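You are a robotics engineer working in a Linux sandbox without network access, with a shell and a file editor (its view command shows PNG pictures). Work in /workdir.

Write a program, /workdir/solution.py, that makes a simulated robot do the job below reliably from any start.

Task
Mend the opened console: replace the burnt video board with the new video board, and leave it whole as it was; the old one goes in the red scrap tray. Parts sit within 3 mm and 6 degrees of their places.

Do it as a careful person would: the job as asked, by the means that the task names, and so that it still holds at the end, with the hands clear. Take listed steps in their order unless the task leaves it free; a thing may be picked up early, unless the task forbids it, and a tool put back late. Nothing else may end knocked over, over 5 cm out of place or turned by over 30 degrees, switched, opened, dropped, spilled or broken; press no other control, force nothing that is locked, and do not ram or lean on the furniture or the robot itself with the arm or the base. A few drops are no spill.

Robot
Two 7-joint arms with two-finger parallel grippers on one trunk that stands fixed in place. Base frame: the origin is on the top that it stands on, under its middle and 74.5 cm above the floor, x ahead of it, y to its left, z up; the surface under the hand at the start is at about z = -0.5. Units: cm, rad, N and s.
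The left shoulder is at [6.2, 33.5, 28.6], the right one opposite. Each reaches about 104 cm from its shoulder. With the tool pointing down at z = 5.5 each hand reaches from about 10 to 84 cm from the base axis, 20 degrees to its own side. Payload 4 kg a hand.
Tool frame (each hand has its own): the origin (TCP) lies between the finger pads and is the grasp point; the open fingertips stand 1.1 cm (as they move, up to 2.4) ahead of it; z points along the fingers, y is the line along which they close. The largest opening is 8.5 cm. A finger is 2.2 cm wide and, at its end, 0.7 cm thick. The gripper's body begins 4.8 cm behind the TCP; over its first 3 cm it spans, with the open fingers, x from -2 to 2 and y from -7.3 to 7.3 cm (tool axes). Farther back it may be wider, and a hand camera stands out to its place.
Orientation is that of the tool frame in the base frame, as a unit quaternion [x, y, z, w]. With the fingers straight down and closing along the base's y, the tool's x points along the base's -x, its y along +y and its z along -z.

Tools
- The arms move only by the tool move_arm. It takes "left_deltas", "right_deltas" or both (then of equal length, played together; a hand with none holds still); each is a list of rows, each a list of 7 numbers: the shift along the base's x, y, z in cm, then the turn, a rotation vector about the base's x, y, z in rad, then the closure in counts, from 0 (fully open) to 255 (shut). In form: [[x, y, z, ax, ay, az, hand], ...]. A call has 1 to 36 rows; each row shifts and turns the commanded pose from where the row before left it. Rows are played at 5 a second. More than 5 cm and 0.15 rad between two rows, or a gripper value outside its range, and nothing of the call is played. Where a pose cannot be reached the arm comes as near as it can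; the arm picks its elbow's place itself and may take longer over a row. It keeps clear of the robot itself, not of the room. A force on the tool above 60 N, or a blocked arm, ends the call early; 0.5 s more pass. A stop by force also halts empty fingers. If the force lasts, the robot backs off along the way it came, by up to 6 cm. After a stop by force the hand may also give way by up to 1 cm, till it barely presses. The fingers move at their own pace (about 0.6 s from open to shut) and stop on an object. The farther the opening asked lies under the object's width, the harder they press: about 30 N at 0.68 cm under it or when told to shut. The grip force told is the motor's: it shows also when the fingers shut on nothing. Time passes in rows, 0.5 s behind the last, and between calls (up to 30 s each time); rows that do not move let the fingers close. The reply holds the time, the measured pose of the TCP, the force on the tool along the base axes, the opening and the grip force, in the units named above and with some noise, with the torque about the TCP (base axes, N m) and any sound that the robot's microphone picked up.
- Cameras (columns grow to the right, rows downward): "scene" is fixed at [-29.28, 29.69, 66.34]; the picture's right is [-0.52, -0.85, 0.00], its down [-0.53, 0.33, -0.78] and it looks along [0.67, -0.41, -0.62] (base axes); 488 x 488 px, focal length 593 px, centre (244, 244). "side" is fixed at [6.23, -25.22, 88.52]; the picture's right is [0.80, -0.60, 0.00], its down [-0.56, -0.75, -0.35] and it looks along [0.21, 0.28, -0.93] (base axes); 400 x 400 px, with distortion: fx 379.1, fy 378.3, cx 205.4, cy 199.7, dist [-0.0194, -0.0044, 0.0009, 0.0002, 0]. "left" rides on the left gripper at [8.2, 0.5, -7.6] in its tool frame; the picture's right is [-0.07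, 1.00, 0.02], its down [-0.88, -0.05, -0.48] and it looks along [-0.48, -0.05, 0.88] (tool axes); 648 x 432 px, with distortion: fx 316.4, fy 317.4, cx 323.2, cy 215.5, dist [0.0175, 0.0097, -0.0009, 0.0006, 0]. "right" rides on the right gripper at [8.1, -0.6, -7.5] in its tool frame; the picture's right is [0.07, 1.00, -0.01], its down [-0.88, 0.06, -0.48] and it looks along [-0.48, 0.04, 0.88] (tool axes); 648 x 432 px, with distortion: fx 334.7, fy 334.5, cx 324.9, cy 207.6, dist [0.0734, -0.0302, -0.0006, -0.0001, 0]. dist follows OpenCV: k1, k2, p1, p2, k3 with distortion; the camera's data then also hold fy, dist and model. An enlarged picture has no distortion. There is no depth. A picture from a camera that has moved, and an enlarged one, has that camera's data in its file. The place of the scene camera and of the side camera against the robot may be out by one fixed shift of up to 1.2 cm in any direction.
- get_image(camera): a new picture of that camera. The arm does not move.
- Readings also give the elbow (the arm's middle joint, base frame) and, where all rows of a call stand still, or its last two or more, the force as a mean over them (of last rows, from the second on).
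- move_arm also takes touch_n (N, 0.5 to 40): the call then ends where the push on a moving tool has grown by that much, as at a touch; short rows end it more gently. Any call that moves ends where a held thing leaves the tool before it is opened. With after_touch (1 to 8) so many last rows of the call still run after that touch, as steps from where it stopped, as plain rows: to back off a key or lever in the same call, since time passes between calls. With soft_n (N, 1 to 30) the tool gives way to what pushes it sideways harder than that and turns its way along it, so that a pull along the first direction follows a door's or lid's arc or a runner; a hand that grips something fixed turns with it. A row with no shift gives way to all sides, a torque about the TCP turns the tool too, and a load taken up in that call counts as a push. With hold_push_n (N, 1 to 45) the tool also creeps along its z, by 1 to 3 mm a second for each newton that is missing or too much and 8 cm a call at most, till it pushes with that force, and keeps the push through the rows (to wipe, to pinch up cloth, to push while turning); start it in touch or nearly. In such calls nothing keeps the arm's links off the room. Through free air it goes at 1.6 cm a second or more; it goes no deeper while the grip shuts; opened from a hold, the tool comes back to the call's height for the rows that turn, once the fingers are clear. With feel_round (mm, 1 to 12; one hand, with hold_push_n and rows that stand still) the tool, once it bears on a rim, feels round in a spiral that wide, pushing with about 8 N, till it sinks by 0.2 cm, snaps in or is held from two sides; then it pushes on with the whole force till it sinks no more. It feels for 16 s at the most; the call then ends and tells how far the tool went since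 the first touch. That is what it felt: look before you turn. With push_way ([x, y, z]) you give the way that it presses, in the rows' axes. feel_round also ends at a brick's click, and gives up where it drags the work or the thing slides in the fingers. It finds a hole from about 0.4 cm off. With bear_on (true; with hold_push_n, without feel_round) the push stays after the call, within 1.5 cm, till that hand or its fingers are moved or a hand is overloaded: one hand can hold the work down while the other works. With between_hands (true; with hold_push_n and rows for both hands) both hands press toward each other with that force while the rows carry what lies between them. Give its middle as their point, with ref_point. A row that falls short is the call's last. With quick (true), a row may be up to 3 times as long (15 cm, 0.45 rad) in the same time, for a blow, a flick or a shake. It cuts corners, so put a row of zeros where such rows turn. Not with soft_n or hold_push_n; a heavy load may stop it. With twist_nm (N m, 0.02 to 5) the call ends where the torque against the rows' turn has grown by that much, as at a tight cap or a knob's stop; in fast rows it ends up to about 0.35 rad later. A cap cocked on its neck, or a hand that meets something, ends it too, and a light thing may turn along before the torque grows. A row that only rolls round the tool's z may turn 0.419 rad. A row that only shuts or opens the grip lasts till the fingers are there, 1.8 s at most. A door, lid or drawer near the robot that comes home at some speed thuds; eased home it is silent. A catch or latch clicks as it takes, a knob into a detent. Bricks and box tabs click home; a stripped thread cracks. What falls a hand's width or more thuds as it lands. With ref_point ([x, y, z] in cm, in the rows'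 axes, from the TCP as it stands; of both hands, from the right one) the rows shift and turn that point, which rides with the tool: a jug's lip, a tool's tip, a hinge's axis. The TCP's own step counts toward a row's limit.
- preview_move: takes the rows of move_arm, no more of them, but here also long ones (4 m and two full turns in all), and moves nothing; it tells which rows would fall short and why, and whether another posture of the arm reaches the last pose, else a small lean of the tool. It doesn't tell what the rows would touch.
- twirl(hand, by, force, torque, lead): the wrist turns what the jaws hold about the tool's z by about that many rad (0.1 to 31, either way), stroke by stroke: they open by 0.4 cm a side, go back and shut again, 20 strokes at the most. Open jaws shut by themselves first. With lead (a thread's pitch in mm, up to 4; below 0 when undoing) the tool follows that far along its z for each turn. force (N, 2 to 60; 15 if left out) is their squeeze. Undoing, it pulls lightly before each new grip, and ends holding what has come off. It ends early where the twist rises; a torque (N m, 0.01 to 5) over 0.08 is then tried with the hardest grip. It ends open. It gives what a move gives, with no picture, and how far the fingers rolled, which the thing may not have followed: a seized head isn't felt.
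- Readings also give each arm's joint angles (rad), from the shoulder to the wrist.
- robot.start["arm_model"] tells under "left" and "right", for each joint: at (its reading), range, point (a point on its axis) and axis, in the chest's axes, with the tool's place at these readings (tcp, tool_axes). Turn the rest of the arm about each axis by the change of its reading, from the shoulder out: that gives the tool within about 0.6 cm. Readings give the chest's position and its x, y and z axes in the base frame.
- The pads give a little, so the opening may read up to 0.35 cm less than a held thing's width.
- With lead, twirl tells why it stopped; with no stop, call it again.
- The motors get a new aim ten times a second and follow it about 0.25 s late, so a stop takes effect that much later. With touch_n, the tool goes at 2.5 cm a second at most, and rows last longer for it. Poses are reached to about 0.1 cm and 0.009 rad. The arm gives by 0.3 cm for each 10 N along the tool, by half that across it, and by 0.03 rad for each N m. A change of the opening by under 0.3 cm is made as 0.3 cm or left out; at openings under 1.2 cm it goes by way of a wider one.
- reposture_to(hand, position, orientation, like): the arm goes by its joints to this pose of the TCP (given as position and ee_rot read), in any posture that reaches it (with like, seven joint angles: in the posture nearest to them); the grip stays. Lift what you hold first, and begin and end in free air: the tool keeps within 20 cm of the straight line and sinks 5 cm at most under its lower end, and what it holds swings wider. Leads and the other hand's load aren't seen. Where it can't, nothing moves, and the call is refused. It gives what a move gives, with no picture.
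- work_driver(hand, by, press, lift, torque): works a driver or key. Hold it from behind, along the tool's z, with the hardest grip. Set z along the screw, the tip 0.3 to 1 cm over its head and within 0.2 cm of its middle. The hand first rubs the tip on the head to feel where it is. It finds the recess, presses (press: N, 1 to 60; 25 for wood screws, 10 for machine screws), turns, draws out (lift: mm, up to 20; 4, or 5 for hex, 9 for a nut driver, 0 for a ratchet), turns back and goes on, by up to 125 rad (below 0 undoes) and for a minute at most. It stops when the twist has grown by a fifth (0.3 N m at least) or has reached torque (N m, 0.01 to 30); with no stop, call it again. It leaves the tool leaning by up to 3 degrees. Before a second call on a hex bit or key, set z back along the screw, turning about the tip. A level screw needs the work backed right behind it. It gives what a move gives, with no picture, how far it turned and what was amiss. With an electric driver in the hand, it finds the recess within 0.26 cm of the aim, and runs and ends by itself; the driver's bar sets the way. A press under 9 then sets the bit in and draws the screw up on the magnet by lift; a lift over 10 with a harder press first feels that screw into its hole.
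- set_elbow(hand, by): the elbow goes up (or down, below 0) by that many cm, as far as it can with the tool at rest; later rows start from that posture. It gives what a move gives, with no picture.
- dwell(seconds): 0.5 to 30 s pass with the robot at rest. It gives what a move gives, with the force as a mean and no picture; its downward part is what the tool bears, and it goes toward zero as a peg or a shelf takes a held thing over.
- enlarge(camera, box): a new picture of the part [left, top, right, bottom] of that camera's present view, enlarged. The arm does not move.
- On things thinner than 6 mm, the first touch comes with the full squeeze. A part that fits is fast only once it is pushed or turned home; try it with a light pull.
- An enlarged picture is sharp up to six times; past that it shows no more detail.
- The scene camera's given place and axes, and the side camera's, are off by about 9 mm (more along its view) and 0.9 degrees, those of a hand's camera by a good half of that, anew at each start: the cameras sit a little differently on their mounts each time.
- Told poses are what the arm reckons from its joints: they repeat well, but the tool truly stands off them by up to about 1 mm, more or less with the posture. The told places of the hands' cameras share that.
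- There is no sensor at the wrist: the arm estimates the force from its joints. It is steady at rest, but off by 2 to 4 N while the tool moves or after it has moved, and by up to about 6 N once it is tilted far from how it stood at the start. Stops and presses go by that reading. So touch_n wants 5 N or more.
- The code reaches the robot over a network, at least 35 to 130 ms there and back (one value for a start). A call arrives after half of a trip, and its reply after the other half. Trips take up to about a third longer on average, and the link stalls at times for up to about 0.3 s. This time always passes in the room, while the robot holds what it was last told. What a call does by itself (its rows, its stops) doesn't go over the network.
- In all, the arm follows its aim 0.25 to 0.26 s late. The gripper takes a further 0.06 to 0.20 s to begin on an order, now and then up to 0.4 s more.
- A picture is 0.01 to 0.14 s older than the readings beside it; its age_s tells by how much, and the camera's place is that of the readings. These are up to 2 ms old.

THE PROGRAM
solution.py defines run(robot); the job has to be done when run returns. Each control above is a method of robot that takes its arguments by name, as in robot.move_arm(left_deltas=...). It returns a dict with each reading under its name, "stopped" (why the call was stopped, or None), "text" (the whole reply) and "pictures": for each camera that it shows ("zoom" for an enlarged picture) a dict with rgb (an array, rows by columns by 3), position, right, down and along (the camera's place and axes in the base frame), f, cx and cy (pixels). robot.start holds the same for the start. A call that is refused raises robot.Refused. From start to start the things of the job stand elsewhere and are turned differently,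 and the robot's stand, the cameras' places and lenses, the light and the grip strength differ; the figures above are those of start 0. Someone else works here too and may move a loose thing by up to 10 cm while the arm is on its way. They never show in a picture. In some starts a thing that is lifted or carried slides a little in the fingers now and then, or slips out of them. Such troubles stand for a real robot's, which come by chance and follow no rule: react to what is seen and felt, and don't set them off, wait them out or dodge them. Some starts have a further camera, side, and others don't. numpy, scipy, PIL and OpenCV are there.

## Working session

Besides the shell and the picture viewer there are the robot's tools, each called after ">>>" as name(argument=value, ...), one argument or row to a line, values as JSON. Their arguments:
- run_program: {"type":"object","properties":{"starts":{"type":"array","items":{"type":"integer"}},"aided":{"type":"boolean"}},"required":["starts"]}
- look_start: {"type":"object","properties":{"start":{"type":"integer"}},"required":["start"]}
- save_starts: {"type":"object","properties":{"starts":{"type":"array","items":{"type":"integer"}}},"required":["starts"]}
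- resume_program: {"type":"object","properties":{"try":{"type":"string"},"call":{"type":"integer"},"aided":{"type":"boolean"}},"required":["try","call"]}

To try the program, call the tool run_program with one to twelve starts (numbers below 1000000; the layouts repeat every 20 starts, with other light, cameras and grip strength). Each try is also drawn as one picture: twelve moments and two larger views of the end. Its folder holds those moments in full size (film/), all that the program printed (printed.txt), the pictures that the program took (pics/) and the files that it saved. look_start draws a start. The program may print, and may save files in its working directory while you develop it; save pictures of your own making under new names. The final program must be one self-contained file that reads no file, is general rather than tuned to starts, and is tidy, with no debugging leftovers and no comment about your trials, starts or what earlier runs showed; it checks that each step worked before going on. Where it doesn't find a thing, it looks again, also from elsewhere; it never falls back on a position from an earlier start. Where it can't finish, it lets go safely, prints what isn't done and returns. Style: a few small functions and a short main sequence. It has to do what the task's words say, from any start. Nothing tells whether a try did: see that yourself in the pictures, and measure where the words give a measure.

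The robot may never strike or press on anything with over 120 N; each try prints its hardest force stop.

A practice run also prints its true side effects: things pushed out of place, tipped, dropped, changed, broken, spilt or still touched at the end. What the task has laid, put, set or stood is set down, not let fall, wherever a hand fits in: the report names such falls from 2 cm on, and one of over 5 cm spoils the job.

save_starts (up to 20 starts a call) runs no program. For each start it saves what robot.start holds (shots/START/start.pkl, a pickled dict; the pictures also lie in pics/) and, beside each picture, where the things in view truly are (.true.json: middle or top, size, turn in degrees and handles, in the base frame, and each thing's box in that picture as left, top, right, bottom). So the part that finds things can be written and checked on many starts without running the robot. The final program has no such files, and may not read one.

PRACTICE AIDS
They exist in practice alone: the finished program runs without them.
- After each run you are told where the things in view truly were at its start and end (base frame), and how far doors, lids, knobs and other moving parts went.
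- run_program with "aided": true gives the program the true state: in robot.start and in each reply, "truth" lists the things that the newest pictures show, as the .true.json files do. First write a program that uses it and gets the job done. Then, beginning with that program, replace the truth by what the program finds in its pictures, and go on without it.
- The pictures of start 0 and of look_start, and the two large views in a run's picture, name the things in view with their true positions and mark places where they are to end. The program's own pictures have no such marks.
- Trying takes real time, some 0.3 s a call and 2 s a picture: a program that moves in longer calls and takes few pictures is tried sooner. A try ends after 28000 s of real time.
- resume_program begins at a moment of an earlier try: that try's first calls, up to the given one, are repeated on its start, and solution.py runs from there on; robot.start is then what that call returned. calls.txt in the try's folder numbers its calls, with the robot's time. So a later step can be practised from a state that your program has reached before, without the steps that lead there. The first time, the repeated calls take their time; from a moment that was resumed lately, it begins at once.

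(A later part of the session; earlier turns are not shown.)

```bash
cd /workdir && wc -l src/*.py && cat src/a_geometry.py src/b_vision.py
```

```text
  202 src/a_geometry.py
  263 src/b_vision.py
  157 src/c_things.py
  270 src/d_arms.py
  506 src/e_job.py
 1398 total
"""Replace the burnt video board of an opened console.

Lengths are in cm, poses are 4 x 4 matrices in the base frame. A part's frame lies in the middle
of its underside, with x along its length and the video port or window toward -y. The console's
frame is that of the seated shield can.
"""
from contextlib import contextmanager, suppress
from itertools import product

import cv2
import numpy as np
from numpy.linalg import inv, norm
from scipy.optimize import least_squares
from scipy.spatial import ConvexHull, cKDTree
from scipy.spatial.transform import Rotation

UP = np.array([0.0, 0.0, 1.0])


class Trouble(Exception):
    """A step did not work out."""


class NotFound(Trouble):
    """A thing, or a way to it, is not where it was looked for."""


# ---------------------------------------------------------------- poses

def frame(position=(0, 0, 0), rotvec=(0, 0, 0)):
    pose = np.eye(4)
    pose[:3, :3] = cv2.Rodrigues(np.array(rotvec, float))[0]
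    pose[:3, 3] = position
    return pose


def shift(x=0.0, y=0.0, z=0.0):
    return frame((x, y, z))


def turn(x=0.0, y=0.0, z=0.0):
    return frame(rotvec=(x, y, z))


def place(pose, points):
    return np.asarray(points, float) @ pose[:3, :3].T + pose[:3, 3]


def unit(vectors):
    return vectors / (norm(vectors, axis=-1, keepdims=True) + 1e-12)


def heading(pose):
    return np.arctan2(pose[1, 0], pose[0, 0])


def level(position, yaw):
    return frame(position, (0, 0, yaw))


def raised(pose, height):
    """The pose, lifted to that height if it is lower."""
    return shift(z=max(0.0, height - pose[2, 3])) @ pose


def tilt(pose):
    return np.arccos(np.clip(pose[2, 2], -1, 1))


def difference(start, end):
    """Shift and rotation vector that lead from one pose to another."""
    rotation = Rotation.from_matrix(end[:3, :3] @ start[:3, :3].T)
    return end[:3, 3] - start[:3, 3], rotation.as_rotvec()


def close(one, other, cm, rad):
    way, rotvec = difference(one, other)
    return norm(way) <= cm and norm(rotvec) <= rad


def circle(count):
    return np.linspace(-np.pi, np.pi, count, endpoint=False)


def square_grid(pose, cells, cell):
    """Points of the pose's x-y plane, so many cells to each side of its origin."""
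    x, y = np.meshgrid(*[np.arange(-cells, cells + 1) * cell] * 2)
    return place(pose, np.stack([x, y, 0 * x], -1))


# ---------------------------------------------------------------- shapes

class Shape:
    """A thing made of boxes (colour, x range, y range, z range, edge radius) and level circles.

    A box whose radius is None is only a patch of colour.
    """

    def __init__(self, boxes, circles=(), scale=1.0):
        self.boxes, self.circles, self.scale = boxes, circles, scale
        self.colours = [box[0] for box in boxes]
        self.low, self.high = scale * np.array([box[1:4] for box in boxes]).transpose(2, 0, 1)
        self.middle = (self.low.min(0) + self.high.max(0)) / 2
        self.radius = norm(self.high.max(0) - self.middle)
        self.corners = np.array([corner for low, high in zip(self.low, self.high)
                                 for corner in product(*zip(low, high))])

    def scaled(self, scale):
        return Shape(self.boxes, self.circles, scale)

    def resting(self, attitude, spot):
        """The pose in which the thing, so turned, lies on a level top with its middle over spot."""
        rotation = attitude[:3, :3]
        pose = attitude.copy()
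        pose[:3, 3] = spot - rotation @ self.middle
        pose[2, 3] = spot[2] - (self.corners @ rotation[2]).min()
        return pose

    def covers(self, pose, points, rim=0.0):
        """Which of the boxes lie under or over each point, give or take a rim."""
        points = place(inv(pose), points)[..., None, :2]
        return np.maximum(self.low[:, :2] - points, points - self.high[:, :2]).max(-1) < rim

    def distance(self, pose, points):
        points = place(inv(pose), points)[..., None, :]
        return norm(points - np.clip(points, self.low, self.high), axis=-1).min(-1)

    def first_hit(self, pose, eye, points):
        """For rays from the eye to the points: the box met first (-1: none), and at what share."""
        back = inv(pose)
        start = place(back, eye)
        rate = (1 / (place(back, points) - start + 1e-9)).T
        first, index = np.full(rate.shape[1:], np.inf), np.full(rate.shape[1:], -1)
        for number, (low, high) in enumerate(zip(self.low - start, self.high - start)):
            slabs = [(r * a, r * b) for r, a, b in zip(rate, low, high)]
            enter = np.maximum.reduce([np.minimum(*slab) for slab in slabs])
            leave = np.minimum.reduce([np.maximum(*slab) for slab in slabs])
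            met = (enter < leave) & (leave > 0) & (enter < first)
            first[met], index[met] = enter[met], number
        return index.T, first.T

    def edges(self, eye, spacing=0.09):
        """Points and tangents of the edges that face an eye, all in the thing's own frame."""
        points, tangents = [], []
        for box, low, high in zip(self.boxes, self.low, self.high):
            if box[4] is None:
                continue
            radius = box[4] * self.scale
            ends = np.array([low + radius, high - radius])
            for axis, i, j in product(range(3), (0, 1), (0, 1)):
                a, b = (axis + 1) % 3, (axis + 2) % 3
                outward = np.zeros(3)
                outward[[a, b]] = 2 * i - 1, 2 * j - 1
                along = np.arange(ends[0, axis] + spacing, ends[1, axis] - spacing / 2, spacing)
                line = np.zeros((len(along), 3))
                line[:, axis], line[:, a], line[:, b] = along, ends[i, a], ends[j, b]
                seen = [(eye[a] - ends[i, a]) * outward[a], (eye[b] - ends[j, b]) * outward[b]]
                if max(seen) > 0:
                    side = unit(np.cross(np.eye(3)[axis], eye - line))
                    side = unit(outward) if min(seen) > 0 else side * np.sign(side @ outward)[:, None]
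                    points.append(line + radius * side)
                    tangents.append(np.tile(np.eye(3)[axis], (len(line), 1)))
        ring = np.c_[np.cos(circle(28)), np.sin(circle(28)), np.zeros(28)]
        for *middle, radius in self.scale * np.reshape(self.circles, (-1, 4)):
            points.append(middle + radius * ring)
            tangents.append(np.cross(UP, ring))
        return np.concatenate(points), np.concatenate(tangents)


def video_board(card_colour, block_colour, *patches):
    return Shape([(card_colour, (-2.2, 2.2), (-1.5, 1.5), (0, 0.16), 0),
                  (block_colour, (-1.6, 1.6), (-0.21, 1.2), (0.15, 1.34), 0.08),
                  ("grey", (-0.82, 0.82), (-1.5, -0.54), (0.16, 0.85), 0), *patches],
                 circles=[(-1.7, -0.8, 0.16, 0.21), (1.7, -0.8, 0.16, 0.21)])


NEW_BOARD = video_board("blue", "cream")
BURNT_BOARD = video_board("charred", "grey",
                          ("blotched", (-1.4, 1.4), (-0.1, 1.1), (1.3, 1.341), None),
                          ("blue", (-2.2, 2.2), (-1.5, 1.5), (-0.001, 0), None))
CAN = Shape([("grey", (-2.7, 2.7), (-2.1, 2.1), (0, 2.1), 0.08),
             ("mottled", (-2.7, 2.7), (-2.1, 2.1), (-0.001, 0), None),
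             ("grey", (-2.3, 2.3), (-1.7, 1.7), (-0.002, 0), None)])
CAN_VENTS = np.array([(0.6 * i, 0.6 * j, 2.1) for j in range(-2, 3) for i in range(-3, 4)])
SOCKET = Shape([("grey", (-2, 2), (-1.3, 1.3), (0, 0.28), 0.03),
                ("grey", (-1.34, 1.34), (0.21, 0.82), (0.28, 0.285), 0)],
               circles=[(-1.7, -0.8, 0.98, 0.095), (1.7, -0.8, 0.98, 0.095)])
CONSOLE = Shape([("green", (-17.1, 7.1), (-2.7, 14.5), (-0.1, 0.0), 0),
                 ("grey", (-17.5, 7.5), (-3.1, 14.9), (-1.7, -0.05), 0),
                 *[("grey", (x, x + 0.3), (-3.1, 14.9), (0, 0.6), 0) for x in (-17.5, 7.2)],
                 *[("grey", (-17.5, 7.5), (y, y + 0.3), (0, 0.6), 0) for y in (-3.1, 14.6)],
                 ("grey", (-16.2, -7.0), (-1.8, 8.2), (0, 0.3), 0),
                 ("grey", (-13.4, -9.8), (0.7, 5.7), (0, 1.1), 0),
                 ("grey", (-16.3, -5.7), (10.0, 13.8), (0, 2.6), 0),
                 ("yellow", (-13.6, -8.4), (10.6, 13.1), (2.5, 2.65), 0),
                 ("grey", (0.0, 5.0), (7.8, 12.8), (0, 3.2), 0),
                 ("grey", (-2.4, 2.4), (-1.8, 1.8), (0, 1.65), 0)])
TRAY = Shape([("red", (-5.5, 5.5), (-4.5, 4.5), (0, 2.4), 0)])
SOCKET_TOP = 0.3
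CASE_DEPTH = 1.7


# ---------------------------------------------------------------- pictures

def ramp(values, zero, one):
    return np.clip((values - zero) / (one - zero), 0, 1)


def likeness(rgb):
    """How much each pixel looks like each named colour, from 0 to 1."""
    r, g, b = np.log(np.float32(rgb) + 8).transpose(2, 0, 1)
    cool, bluish, light = g - r, b - g, g - np.median(g)
    plain = ramp(abs(cool), 0.25, 0.13)
    mottled = ramp(cv2.blur(abs(g - cv2.blur(g, (3, 3))), (5, 5)), 0.04, 0.08)
    grey = plain * ramp(abs(bluish + 0.05), 0.35, 0.2)
    cream = plain * ramp(abs(bluish + 0.2), 0.3, 0.15) * ramp(light, -0.9, -0.4)
    pale = np.maximum(cream, grey * ramp(light, -0.2, 0.2))
    green = 0.4 * ramp(cool, 0, 0.1) + 0.6 * ramp(cool, 0.1, 0.3) * ramp(bluish, -0.1, -0.25)
    blue = ramp(bluish - 0.25 * cool, 0.04, 0.2) * ramp(cool, -0.3, -0.15)
    red = ramp(cool, -0.35, -0.55) * ramp(bluish - cool, 0, 0.15)
    brown = ramp(cool, -0.08, -0.2) * ramp(bluish - 0.5 * cool, 0.05, -0.05) * (1 - red)
    return {
        "mat": ramp(cool, 0.12, 0.2) * ramp(abs(bluish), 0.28, 0.2),
        "green": np.maximum(green, 0.4 * pale),  # glare turns a circuit board pale
        "blue": np.maximum(blue, 0.4 * pale),
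        "yellow": ramp(bluish, -0.65, -0.9) * ramp(abs(cool + 0.1), 0.35, 0.25),
        "charred": np.maximum.reduce([brown, blue, 0.8 * grey]) * (0.3 + 0.7 * mottled),
        "blotched": np.maximum(brown, 0.5 * grey) * mottled,
        "red": red, "grey": grey, "cream": cream, "pale": pale, "mottled": mottled,
    }


class Picture:
    """A picture freed of distortion, with the pose of its camera."""

    def __init__(self, data):
        self.rgb = np.ascontiguousarray(data["rgb"], np.uint8)
        self.focal = np.array([data["f"], data.get("fy", data["f"])])
        self.centre = np.array([data["cx"], data["cy"]]) - 0.5
        axes = Rotation.from_matrix(np.c_[data["right"], data["down"], data["along"]])
        self.pose = frame(data["position"], axes.as_rotvec())
        self.screens = []
        if data.get("dist") is not None:
            lens = np.r_[np.c_[np.diag(self.focal), self.centre], [UP]]
            self.rgb = cv2.undistort(self.rgb, lens, np.array(data["dist"], float))

    @property
    def eye(self):
        return self.pose[:3, 3]

    def project(self, points):
        seen = place(inv(self.pose), points)
        return seen[..., :2] / np.maximum(seen[..., 2:], 0.01) * self.focal + self.centre

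    def pixels_per_cm(self, point):
        return self.focal[0] / max(place(inv(self.pose), point)[2], 1.0)

    def sample(self, pixels, blur=0.6):
        smooth = cv2.GaussianBlur(self.rgb.astype(np.float32), (0, 0), blur)
        return cv2.remap(smooth, pixels.astype(np.float32), None, cv2.INTER_LINEAR,
                         borderMode=cv2.BORDER_REPLICATE)

    def shows(self, points):
        """Which points lie within the picture and not behind the fingers or their load."""
        pixels = self.project(points)
        shown = ((pixels > 3) & (pixels < np.array(self.rgb.shape[1::-1]) - 4)).all(-1)
        for shape, pose in self.screens:
            shown &= shape.first_hit(pose, self.eye, points)[1] > 1
        return shown

    def colours_at(self, grid):
        """Colour likeness at a grid of points, and which of them are in view."""
        cell = norm(grid[0, 1] - grid[0, 0]) * self.pixels_per_cm(grid.mean((0, 1)))
        return likeness(self.sample(self.project(grid), np.clip(cell / 3, 0.5, 3))), self.shows(grid)


# ---------------------------------------------------------------- finding things

class Mat:
    """The job mat as far as it has been seen. The things of the job lie on it."""

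    def __init__(self, pictures):
        self.height = 0.0
        self.outline = np.zeros((0, 2))
        for picture in pictures:
            self.extend(picture)

    def extend(self, picture, cell=0.5):
        grid = square_grid(shift(40, 0, self.height), 130, cell)
        colours, shown = picture.colours_at(grid)
        mask = ((colours["mat"] > 0.5) & shown).astype(np.uint8)
        count, labels = cv2.connectedComponents(cv2.morphologyEx(mask, cv2.MORPH_OPEN, np.ones((5, 5))))
        for patch in (grid[labels == label, :2] for label in range(1, count)):
            joined = self.holds(patch).sum() * cell ** 2 > 20
            if joined or (not picture.screens and len(patch) * cell ** 2 > 200):
                points = np.concatenate([self.outline, patch])
                self.outline = points[ConvexHull(points).vertices]

    def holds(self, points, rim=0.0):
        if not len(self.outline):
            return np.zeros(points.shape[:-1], bool)
        sides = ConvexHull(self.outline).equations
        return (points[..., :2] @ sides[:, :2].T + sides[:, 2]).max(-1) < rim

    @property
    def middle(self):
        return np.r_[(self.outline.min(0) + self.outline.max(0)) / 2, self.height]

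    def spots(self, spacing):
        grid = square_grid(frame(self.middle), int(45 / spacing), spacing)
        return grid[self.holds(grid)]


def match_colours(shape, picture, spot, reach, attitudes, allowed=None):
    """Slide the thing, in each attitude, round a spot: (score, pose) pairs, the best first."""
    cells = 24
    cell = 1.1 * shape.radius / cells
    slide = int(reach / cell) + 1
    grid = square_grid(frame(spot + UP * (shape.middle[2] - shape.low[:, 2].min())),
                       cells + slide, cell)
    colours, shown = picture.colours_at(grid)
    if allowed:
        shown &= allowed(grid)
    votes = {name: np.float32((2 * colours[name] - 0.8) * shown) for name in shape.colours}
    if "cream" in votes:  # a pale thing has to stand out, or paper and glare would pass for it
        votes["around"] = np.float32(-0.5 * colours["pale"] * shown)
    footprint = np.prod(np.ptp(shape.corners, axis=0)[:2]) / cell ** 2
    found = []
    for attitude in attitudes:
        pose = shape.resting(attitude, spot)
        boxes = shape.first_hit(pose, picture.eye, grid[slide:-slide, slide:-slide])[0]
        names = np.array(shape.colours + ["around"])[boxes]
        scores = sum(cv2.matchTemplate(vote, np.float32(names == name), cv2.TM_CCORR)
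                     for name, vote in votes.items())
        _, best, _, (column, row) = cv2.minMaxLoc(scores)
        found.append((best / footprint, shift((column - slide) * cell, (row - slide) * cell) @ pose))
    return sorted(found, key=lambda pair: -pair[0])


def nearest_edges(shape, picture, pose, reach):
    """Visible edge points of the thing, their normals in the picture and the edges found there."""
    points, tangents = shape.edges(place(inv(pose), picture.eye))
    world = place(pose, points)
    seen = picture.shows(world) & (shape.first_hit(pose, picture.eye, world)[1] > 0.985)
    points, tangents = points[seen], tangents[seen]
    if len(points) < 30:
        raise NotFound("too little of the part is in view")
    pixels = picture.project(world[seen])
    along = unit(picture.project(place(pose, points + 0.01 * tangents)) - pixels)
    normals = along[:, ::-1] * (1, -1)
    density = picture.pixels_per_cm(pose[:3, 3])
    steps = np.arange(-int(reach * density) - 3, int(reach * density) + 4)
    across = pixels[:, None] + steps[:, None] * normals[:, None]
    strips = np.concatenate([across + k * 0.02 * density * along[:, None] for k in (-1, 0, 1)])
    profile = np.log(picture.sample(strips, 0.8) + 40).reshape(3, *across.shape[:2], 3).mean(0)
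    slope = norm(profile[:, 2:] - profile[:, :-2], axis=2)
    before, here, after = slope[:, :-2], slope[:, 1:-1], slope[:, 2:]
    steps = steps[2:-2]
    merit = np.sqrt(here) * np.exp(-(steps / (reach * density)) ** 2)
    best = np.arange(len(points)), (merit * (here >= before) * (here >= after)).argmax(1)
    bend = np.maximum(2 * here[best] - before[best] - after[best], 1e-6)
    offsets = steps[best[1]] + np.clip((after[best] - before[best]) / bend / 2, -1, 1)
    return points, normals / density, pixels + offsets[:, None] * normals, here[best] > 0.07


def fit_edges(shape, picture, guess, reach, free_axes):
    """Fit the thing's edges to the picture: (share of the edges that agree, pose).

    The guess may be off by reach and turned about its free axes, such as "xz".
    """
    play = np.array([1, 1, 1] + [0.3 if axis in free_axes else 0.002 for axis in "xyz"])
    change = np.zeros(6)

    def posed(values):
        return guess @ frame(values[:3], values[3:])

    for span in np.geomspace(reach, 0.05, 7):
        points, normals, targets, clear = nearest_edges(shape, picture, posed(change), span)

        def gaps(values):
            return ((picture.project(place(posed(values), points)) - targets) * normals).sum(1)

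        slopes = np.array([gaps(change + 1e-4 * step) - gaps(change) for step in np.eye(6)]).T / 1e-4
        stiffness = np.diag((2 * span / play) ** 2)
        for _ in range(4):
            gap = gaps(change)
            weighted = slopes.T * clear / (1 + (3 * gap / span) ** 2)
            change -= np.linalg.solve(weighted @ slopes + stiffness,
                                      weighted @ gap + stiffness @ change)
    return np.mean(clear & (abs(gaps(change)) < 0.025)), posed(change)


def dark_spots(picture, size):
    """Middles of the round dark spots that are about that many pixels wide."""
    grey = cv2.GaussianBlur(picture.rgb.mean(2).astype(np.float32), (0, 0), max(0.6, size / 10))
    window = np.ones((int(size * 1.5) | 1,) * 2, np.uint8)
    ground = cv2.morphologyEx(grey, cv2.MORPH_CLOSE, window)
    dark = (ground - grey) / (ground + 8)
    mask = (dark > 0.12) & (dark > 0.5 * cv2.dilate(dark, window))
    _, _, stats, middles = cv2.connectedComponentsWithStats(mask.astype(np.uint8))
    wide, tall, area = stats[:, 2:].T
    return middles[(area > 0.2 * size ** 2) & (area > 0.5 * wide * tall)
                   & (np.maximum(wide, tall) < 1.8 * size)]


def find_vents(picture, near):
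    """The grid of vents on the can's top: (points of CAN_VENTS, their pixels), or None."""
    spots = dark_spots(picture, 0.2 * picture.pixels_per_cm(near))
    if len(spots) < 32:
        return None
    tree, grid = cKDTree(spots), np.round(CAN_VENTS[:, :2] / 0.6)
    for middle, neighbours in zip(spots, tree.query(spots, 5)[1]):
        for a, b in product(spots[neighbours[1:]] - middle, repeat=2):
            if a[1] * b[0] - a[0] * b[1] < 0.7 * norm(a) * norm(b):
                continue
            expected = middle + grid @ (a, b)
            for ring, needed in ((1, 8), (2, 21), (3, 32)):
                gaps, index = tree.query(expected)
                used = (gaps < 0.25 * min(norm(a), norm(b))) & (abs(grid).max(1) <= ring)
                if used.sum() < needed:
                    break
                warp = cv2.findHomography(grid[used], spots[index[used]])[0]
                expected = cv2.perspectiveTransform(grid[None], warp)[0]
            else:
                return CAN_VENTS[used], spots[index[used]]
    return None


def vents_like(picture, guess):
    """The vents, numbered the way round that is nearest to the guessed pose of the can."""
    found = find_vents(picture, place(guess, CAN_VENTS.mean(0)))
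    if found is None:
        raise NotFound("the shield can is not where it was expected")
    points, pixels = found
    expected = picture.project(place(guess, points))
    if ((expected - expected.mean(0)) * pixels).sum() < 0:
        points = points * (-1, -1, 1)
    return points, pixels


def fit_vents(picture, guess, scale):
    """The pose of the can from one picture."""
    points, pixels = vents_like(picture, guess)
    fit = least_squares(lambda v: (picture.project(place(guess @ frame(v[:3], v[3:]), points * scale))
                                   - pixels).ravel(), np.zeros(6))
    return guess @ frame(fit.x[:3], fit.x[3:])


def fit_camera(views, guess):
    """From several views of the level can: the camera's error on its mount, can pose and scale."""
    def gaps(v):
        error, can = frame(v[:3], v[3:6]), level(v[6:9], v[9])
        result = [v[:3] / 3, v[3:6] / 0.05]
        for picture, points, pixels in views:
            as_told = picture.pose @ inv(error) @ inv(picture.pose) @ can
            gap = picture.project(place(as_told, points * v[10])) - pixels
            result.append((gap - 0.97 * gap.mean(0)).ravel())  # a whole view shares the arm's error
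        return np.concatenate(result)

    fit = least_squares(gaps, np.r_[np.zeros(6), guess[:3, 3], heading(guess), 1.0])
    if np.std(fit.fun) > 0.3 or norm(fit.x[:3]) > 2:
        raise Trouble("the views of the shield can disagree")
    return frame(fit.x[:3], fit.x[3:6]), level(fit.x[6:9], fit.x[9]), fit.x[10]
```

```bash
cd /workdir && cat src/c_things.py src/d_arms.py
```

```text
# ---------------------------------------------------------------- the things of the job

HEADINGS = [turn(z=angle) for angle in circle(36)]
FACES = [turn(x=quarters * np.pi / 2) for quarters in (0, -2, -1, 1)]
LEANS = (0, -0.3, 0.3, -0.6, 0.6)
SWINGS = [turn(x=x) for x in LEANS]
TILTS = [turn(z=z) @ turn(y=y) @ swing for z in (-0.2, 0, 0.2) for y in LEANS for swing in SWINGS]
DOWN = turn(x=np.pi)
SEARCH = 5.0


def fingertip(opening):
    """How far the fingertips stand ahead of the TCP."""
    return np.sqrt(5.75 ** 2 - (opening / 2 - 0.55) ** 2) - 3.3


class Thing:
    """A thing and the pose in which it was last seen."""
    least_likeness = 0.3

    def __init__(self, name, shape):
        self.name, self.shape, self.pose = name, shape, None
        self.fallen = False

    @property
    def middle(self):
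        return place(self.pose, self.shape.middle)

    def spot(self, hand, ground, allowed):
        """Find the thing by its colours, near a point of the ground; if it fell, on any face."""
        picture = hand.zoom(self, ground, self.shape.radius + SEARCH)
        for face in FACES if self.fallen else FACES[:1]:
            attitudes, tried = [yaw @ face for yaw in HEADINGS], []
            for score, pose in match_colours(self.shape, picture, ground, SEARCH, attitudes, allowed):
                if score > self.least_likeness and not any(close(pose, old, 2.5, 4) for old in tried):
                    tried.append(pose)
                    self.pose = pose
                    with suppress(NotFound):
                        return self.confirm(hand)
        raise NotFound(f"the {self.name} is not where it was expected")

    def confirm(self, hand):
        """A large thing is told by its colours alone."""


class Part(Thing):
    """A thing that sits in the console's seat, so high over the main board."""

    def __init__(self, name, shape, seat_height):
        super().__init__(name, shape)
        self.seat_height = seat_height
        self.blocked = []

    @property
    def quarters(self):
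        """By how many quarter turns about its length the part has tipped over, from -2 to 1."""
        return round(np.arctan2(self.pose[2, 1], self.pose[2, 2]) / (np.pi / 2) + 2) % 4 - 2

    @property
    def top(self):
        """The middle of the uppermost face, in the part's own frame."""
        box = self.shape.high[:, 2].argmax()
        return np.r_[(self.shape.low + self.shape.high)[box, :2] / 2, self.shape.high[box, 2]]

    def seat(self, console):
        return console @ shift(z=self.seat_height * self.shape.scale)

    def guesses(self, picture, held):
        """Starts for the edge fit: first as if little had changed, then by the colours."""
        steady, loose = ("", "x") if held else ("z", "xyz")
        yield self.pose, 0.12, steady
        yield self.pose, 0.3, steady
        yield self.pose, 0.25, loose
        for x, y in [] if held else product((-0.3, 0.3), repeat=2):
            yield self.pose @ shift(x, y), 0.25, steady
        ground = np.r_[self.middle[:2], place(self.pose, self.shape.corners)[:, 2].min()]
        for way_round in [self.pose] if held else [self.pose, turn(z=np.pi) @ self.pose]:
            attitudes = [way_round @ lean for lean in (SWINGS if held else TILTS)]
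            for _, pose in match_colours(self.shape, picture, ground, 1.5, attitudes)[:5]:
                yield pose, 0.25, loose
                yield frame(unit(picture.eye - pose[:3, 3])) @ pose, 0.25, loose

    def measure(self, hand):
        """Bring the pose up to date with a close look. A new tilt has to fit clearly better."""
        picture = hand.zoom(self, self.middle, self.shape.radius + 0.3)
        fits = []
        for guess, reach, free_axes in self.guesses(picture, hand.load is self):
            share, pose = fit_edges(self.shape, picture, guess, reach, free_axes)
            fits.append((share - 0.1 * ("x" in free_axes), pose))
            if fits[-1][0] > 0.75:
                break
        share, pose = max(fits, key=lambda fit: fit[0])
        if share < 0.5:
            raise NotFound(f"the {self.name} is not where it was expected")
        self.pose = pose

    def confirm(self, hand):
        self.measure(hand)


class Board(Part):
    """A video board. It is held by the ends of its block."""
    length, grip_point, leeway = 3.2, (0, 0.65, 0.54), 1.0
    least_likeness = 0.2

    def confirm(self, hand):
        """The edges have to fit, and only the burnt board's block is mottled on top."""
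        self.measure(hand)
        top = square_grid(self.pose @ frame(self.top), 8, 0.13)[5:-5]
        colours, _ = hand.zoom(self, self.middle, self.shape.radius).colours_at(top)
        mottled = colours["mottled"].mean() > 0.5
        if not self.quarters and mottled != ("blotched" in self.shape.colours):
            raise NotFound(f"this is not the {self.name}")


class Can(Part):
    """The shield can. It is held by its ends and, while upright, told by its vents."""
    length, grip_point, leeway = 5.4, (0, 0, 0.95), 1.4

    def spot(self, hand, ground, allowed):
        with suppress(NotFound):
            picture = hand.zoom(self, ground + UP, SEARCH + 2)
            self.pose = fit_vents(picture, level(ground, heading(self.pose)), self.shape.scale)
            if abs(self.pose[2, 3] - ground[2]) < 3.5:  # else it is the can shown on the leaflet
                return
        super().spot(hand, ground, allowed)

    def measure(self, hand):
        if self.quarters:
            super().measure(hand)
        else:
            self.pose = fit_vents(hand.zoom(self, self.middle, 3.5), self.pose, self.shape.scale)


def pinch(point, span, yaw, lean=0.0, slide=0.0):
    """The pose of the tool whose fingertips close on a span about a point."""
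    return level(point, yaw) @ turn(y=lean) @ shift(slide, 0, fingertip(span)) @ DOWN


def grips(part):
    """The two proper poses of the tool on a part: camera on the side of the port, and opposite."""
    scale = part.shape.scale
    return [pinch(scale * np.array(part.grip_point), scale * part.length, yaw)
            for yaw in (-np.pi / 2, np.pi / 2)]


def makeshift_grips(part):
    """(pose of the tool, span) pairs that pinch the uppermost rim of a part, on any face."""
    face = turn(x=part.quarters * np.pi / 2)
    corners = place(face, part.shape.corners)
    floor = corners[:, 2].max() - part.top[2] / 3
    rim = corners[corners[:, 2] > floor, :2]
    middle, spans = np.r_[(rim.min(0) + rim.max(0)) / 2, floor], np.ptp(rim, axis=0)[[1, 0, 1, 0]]
    return [(inv(face) @ pinch(middle, span, yaw, lean, slide), span)
            for slide in (0, -0.7, 0.7) for lean in LEANS[:3] for yaw, span in zip(circle(4), spans)]


# ---------------------------------------------------------------- arms

UPPER_ARM, FOREARM, HAND_LENGTH = 42.08, 31.43, 30.95
HAND_BALLS = np.array([(0, 4.3, -6, 2.7), (0, -4.3, -6, 2.7), (0, 0, -9, 4.2), (0, 0, -14, 4.6),
                       (0, 0, -20, 4.6), (0, 0, -26, 5), (8.7, 0, -8.7, 2.6), (5.5, 2.5, -16.5, 3),
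                       (5.5, -2.5, -16.5, 3), (-4.5, 0, -12, 2.5)])
STAND_BALLS = np.array([(0, 0, 6, 9)] + [(6, y, z, 7) for y in (-33, 33) for z in (4, 14, 24)])
AMPLE_ROOM = 4.0
SIDEWAYS_STIFFNESS = 50.0
TOUCH = 6
SHUT = 255


def gap(balls, others):
    """The least distance between two sets of balls (x, y, z, radius)."""
    return (norm(balls[:, None, :3] - others[:, :3], axis=2) - balls[:, 3:] - others[:, 3]).min()


def finger_balls(pose, opening):
    """Balls that cover the fingers, which grow thicker toward the hand."""
    middles = [(x, side * (opening / 2 + max(0.35, back / 2 - 0.5)), fingertip(opening) - back)
               for x in (-0.75, 0, 0.75) for side in (-1, 1) for back in np.arange(0.35, 4, 0.6)]
    return np.c_[place(pose, middles), np.full(len(middles), 0.35)]


def choose(options, room):
    """The option that leaves the most room."""
    rooms = [room(option) for option in options]
    if max(rooms, default=-np.inf) < -3:
        raise NotFound("there is no safe way to get there")
    return options[np.argmax(rooms)]


class Arm:
    """The geometry of one arm, always with its elbow up."""

    def __init__(self, start, side, mat):
        self.mat = mat
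        self.mirror = 1 if side == "left" else -1
        model = start["arm_model"][side]
        self.shoulder = np.array(model["point"][0]) * (1, 1, 0) + start["chest position"]
        self.wrist_limits = np.minimum(np.array(model["range"])[4:, 1], (1.7, np.pi, np.pi))
        self.walls = None

    def bound_room(self):
        """Free room is a funnel over the mat, as steep as the leaflet, and up to the shoulder."""
        ring = np.c_[np.cos(circle(12)), np.sin(circle(12))]
        foot = np.r_[self.mat.outline, self.mat.outline - 8 * unit(self.mat.middle[:2])]
        top = np.r_[(foot[:, None] + 10 * ring).reshape(-1, 2), self.shoulder[:2] + 10 * ring]
        corners = [np.c_[layer, np.full(len(layer), z)] for layer, z in ((foot, -2), (top, 25), (top, 99))]
        self.walls = ConvexHull(np.concatenate(corners)).equations

    def bearing(self, point):
        return np.arctan2(point[1] - self.shoulder[1], point[0] - self.shoulder[0])

    def stretch(self, pose):
        return norm(place(pose, -HAND_LENGTH * UP) - self.shoulder)

    def posture(self, pose):
        """The joint angles for a pose of the tool, and balls that cover the arm in it."""
        wrist, stretch = place(pose, -HAND_LENGTH * UP), self.stretch(pose)
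        bend = np.arccos(np.clip((stretch ** 2 - UPPER_ARM ** 2 - FOREARM ** 2)
                                 / (2 * UPPER_ARM * FOREARM), -1, 1))
        pitch = (np.arccos((wrist - self.shoulder)[2] / stretch)
                 - np.arctan2(FOREARM * np.sin(bend), UPPER_ARM + FOREARM * np.cos(bend)))
        upper = level(self.shoulder, self.bearing(wrist)) @ turn(y=pitch)
        rest = inv(upper @ turn(y=bend)) @ pose @ turn(z=np.pi)
        angles = np.array([-self.bearing(wrist), pitch, 0, bend, np.arctan2(rest[1, 2], rest[0, 2]),
                           tilt(rest), np.arctan2(rest[2, 1], -rest[2, 0])])
        angles[::2] *= self.mirror
        elbow = place(upper, UPPER_ARM * UP)
        links = np.r_[np.linspace(self.shoulder, elbow, 7)[3:-1], np.linspace(elbow, wrist, 6)]
        return angles, np.r_[np.c_[links, np.full(len(links), 5.0)],
                             np.c_[place(pose, HAND_BALLS[:, :3]), HAND_BALLS[:, 3]]]

    def balls(self, poses):
        return np.concatenate([self.posture(pose)[1] for pose in poses])

    def room(self, poses):
        """How many cm the arm keeps from the walls, the stand and its limits in all these poses."""
        room = AMPLE_ROOM
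        for pose in poses:
            angles, balls = self.posture(pose)
            room = min(room, 3 * (self.stretch(pose) - 27), 3 * (71.3 - self.stretch(pose)),
                       15 * (self.wrist_limits - abs(angles[4:])).min() - 5, 20 * angles[5] - 4,
                       gap(balls, STAND_BALLS) + 1,
                       -(balls[:, :3] @ self.walls[:, :3].T + self.walls[:, 3] + balls[:, 3:]).max())
        return room

    def roll(self, pose):
        return -self.mirror * self.posture(pose)[0][6]

    def over(self, position, roll):
        """The tool pointing down with the wrist so rolled. It leans only where reach demands."""
        for lean in sorted(np.linspace(-0.6, 0.6, 25), key=abs):
            pose = level(position, self.bearing(position)) @ turn(y=lean) @ turn(z=roll) @ DOWN
            if 28.4 < self.stretch(pose) < 70:
                break
        return pose

    def route(self, start, end):
        """Poses along the straight way, with the wrist turning where there is most room."""
        way = end[:3, 3] - start[:3, 3]
        shares = np.linspace(0, 1, int(norm(way) / 10) + 2)
        first, last = np.clip([self.roll(start), self.roll(end)], -2.9, 2.9)
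        return max(([self.over(start[:3, 3] + share * way, first + share ** delay * (last - first))
                     for share in shares] for delay in (1, 0.1, 10)), key=self.room)


class Hand(Arm):
    """One arm with its gripper and camera."""

    def __init__(self, robot, side, mat):
        super().__init__(robot.start, side, mat)
        self.robot, self.side = robot, side
        self.other = None
        self.closure = 0
        self.load, self.grip, self.span = None, None, None
        self.clicked = False
        self.note(robot.start)
        self.camera = Picture(robot.start["pictures"][side])
        self.camera.pose = inv(self.pose) @ self.camera.pose
        self.camera_error = np.eye(4)

    def note(self, reply):
        rotvec = Rotation.from_quat(reply[self.side + "_ee_rot"]).as_rotvec()
        self.note_pose(frame(reply[self.side + "_position"], rotvec))
        self.width = reply[self.side + "_width"]
        self.force = np.array(reply[self.side + "_force"])
        self.clicked |= any(sound in str(reply.get("heard")) for sound in ("snap", "click", "pop"))

    def note_pose(self, pose):
        self.pose = pose
        if self.load:
            self.load.pose = pose @ inv(self.grip)

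    def check_load(self):
        part = self.load
        if part and abs(self.width - self.span) > 0.5:
            self.load, part.fallen = None, True
            raise Trouble(f"the {part.name} is not between the fingers")

    def act(self, control, **arguments):
        """Run a control of the robot, take in its readings and tell whether it was stopped."""
        try:
            reply = control(**arguments)
        except self.robot.Refused as refusal:
            raise Trouble(f"a call was refused: {refusal}") from refusal
        for hand in (self, self.other):
            hand.note(reply)
        for hand in (self, self.other):
            hand.check_load()
        if reply["stopped"] and not {"touch_n", "feel_round"} & set(arguments):
            raise Trouble(f"a move was stopped: {reply['stopped']}")
        return bool(reply["stopped"])

    def move(self, target, step=3.0, rest=1, **options):
        """Go straight to a pose and tell whether a touch ended the move."""
        way, rotvec = difference(self.pose, target)
        count = min(int(max(norm(way) / step, norm(rotvec) / 0.1)) + 1, 36 - rest)
        rows = [[*(np.r_[way, rotvec] / count).tolist(), self.closure]] * count
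        rows += [[0] * 6 + [self.closure]] * rest
        return self.act(self.robot.move_arm, **{self.side + "_deltas": rows}, **options)

    def glide(self, target):
        """Go to a nearby pose by the joints, which keeps the elbow up."""
        start, (way, rotvec) = self.pose, difference(self.pose, target)
        count = int(max(norm(way) / 12, tilt(inv(start) @ target) / 0.35)) + 1
        if close(start, target, 0.2, 0.03):
            return
        for share in np.arange(1, count + 1) / count:
            pose = frame(start[:3, 3] + share * way, share * rotvec) @ frame(-start[:3, 3]) @ start
            self.act(self.robot.reposture_to, hand=self.side, position=pose[:3, 3].tolist(),
                     orientation=Rotation.from_matrix(pose[:3, :3]).as_quat().tolist(),
                     like=self.posture(pose)[0].tolist())

    def strain(self, way):
        """Pull (1) or push (-1) harder and harder until something gives, then ease off."""
        start, slack, asked = self.pose, self.force, np.zeros(3)
        while (not self.clicked and abs(self.force[2]) < 44 and abs(asked[2]) < 3.5
               and abs(self.pose[2, 3] - start[2, 3]) < 0.4):
            step = 0.3 * way * UP + (self.force - slack) * (1, 1, 0) / SIDEWAYS_STIFFNESS
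            self.move(frame(step) @ self.pose, step=0.1)
            asked += step
        self.move(frame((self.pose - start)[:3, 3] - asked) @ self.pose, step=0.3)

    def lift(self, height, **options):
        return self.move(shift(z=height) @ self.pose, **options)

    def open(self, width=8.5):
        closure = float(SHUT * (1 - min(width, 8.5) / 8.5))
        if closure != self.closure:
            self.closure = closure
            self.move(self.pose, rest=3)

    def travel(self, target, height=None, crowded=False):
        """Go up to a height, over to the target and down; the other hand steps aside first."""
        height = max(self.mat.height + 11 if height is None else height, self.pose[2, 3], target[2, 3])
        route = self.route(raised(self.pose, height), raised(target, height)) + [target]
        if not crowded:
            self.other.step_aside(self.balls([self.pose] + route))
        for pose in route:
            self.glide(pose)
        self.move(target)

    def step_aside(self, swept):
        if self.load or gap(self.balls([self.pose]), swept) > 3:
            return
        places = [self.over(spot + height * UP, roll) for spot in self.mat.spots(7)
                  for height in (14, 24) for roll in (-2.2, -1.1, 0, 1.1, 2.2)]
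        self.travel(choose(places, lambda pose: (
            min(self.room([pose]), gap(self.balls([pose]), swept) / 2 - 3) - self.effort(pose))),
            crowded=True)

    def effort(self, pose):
        return 0.01 * norm(pose[:3, 3] - self.pose[:3, 3]) + 0.2 * abs(self.roll(pose) - self.roll(self.pose))

    def viewpoint(self, point, distance, yaw, pitch=0.0):
        """The pose from which the camera looks straight at a point."""
        aim = place(self.camera.pose, distance * UP)
        return level(point, yaw) @ turn(y=-pitch) @ DOWN @ frame(-aim)

    def best_view(self, point, distance):
        views = [self.viewpoint(point, distance, yaw, pitch)
                 for pitch in (0, 0.25, -0.25) for yaw in circle(16)]
        return choose(views, lambda pose: self.room([pose]) - self.effort(pose) - 4 * tilt(pose @ DOWN))

    def picture(self, data, subject=None):
        """A picture of this hand's camera, knowing what the fingers and their load hide."""
        picture = Picture(data)
        self.note_pose(picture.pose @ inv(self.camera.pose))
        picture.pose = picture.pose @ self.camera_error
        half = self.width / 2
        fingers = Shape([("grey", (-1.2, 1.2), sides, (-4, fingertip(self.width) + 0.1), 0)
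                         for sides in ((half - 0.05, half + 1), (-half - 1, 0.05 - half))]
                        + [("grey", (-2, 2), (-7.3, 7.3), (-9, -2), 0)])
        picture.screens = [(fingers, self.pose)]
        if self.load and self.load is not subject:
            picture.screens.append((self.load.shape, self.load.pose))
        return picture

    def look(self):
        return self.picture(self.robot.get_image(camera=self.side)["pictures"][self.side])

    def zoom(self, subject, point, radius):
        """An enlarged picture of what lies within a radius of a point."""
        point = place(inv(self.pose), point)
        size = np.array(self.camera.rgb.shape[1::-1])
        half = size * np.clip(radius * self.camera.pixels_per_cm(point) / size[1], 1 / 12, 1 / 2)
        middle = np.clip(self.camera.project(point), half, size - half)
        box = np.r_[middle - half, middle + half].astype(int).tolist()
        reply = self.robot.enlarge(camera=self.side, box=box)
        return self.picture(reply["pictures"]["zoom"], subject)

    def grasp(self, part, grip, span):
        self.open(0)
        self.load, self.grip, self.span = part, grip, span
        self.check_load()

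    def look_at_load(self):
        """See how the load really sits in the fingers."""
        self.load.measure(self)
        self.grip = inv(self.load.pose) @ self.pose

    def release(self):
        part, self.load = self.load, None
        self.open(self.width + part.leeway)
        self.move(self.pose @ shift(z=-3), step=1.0)
```

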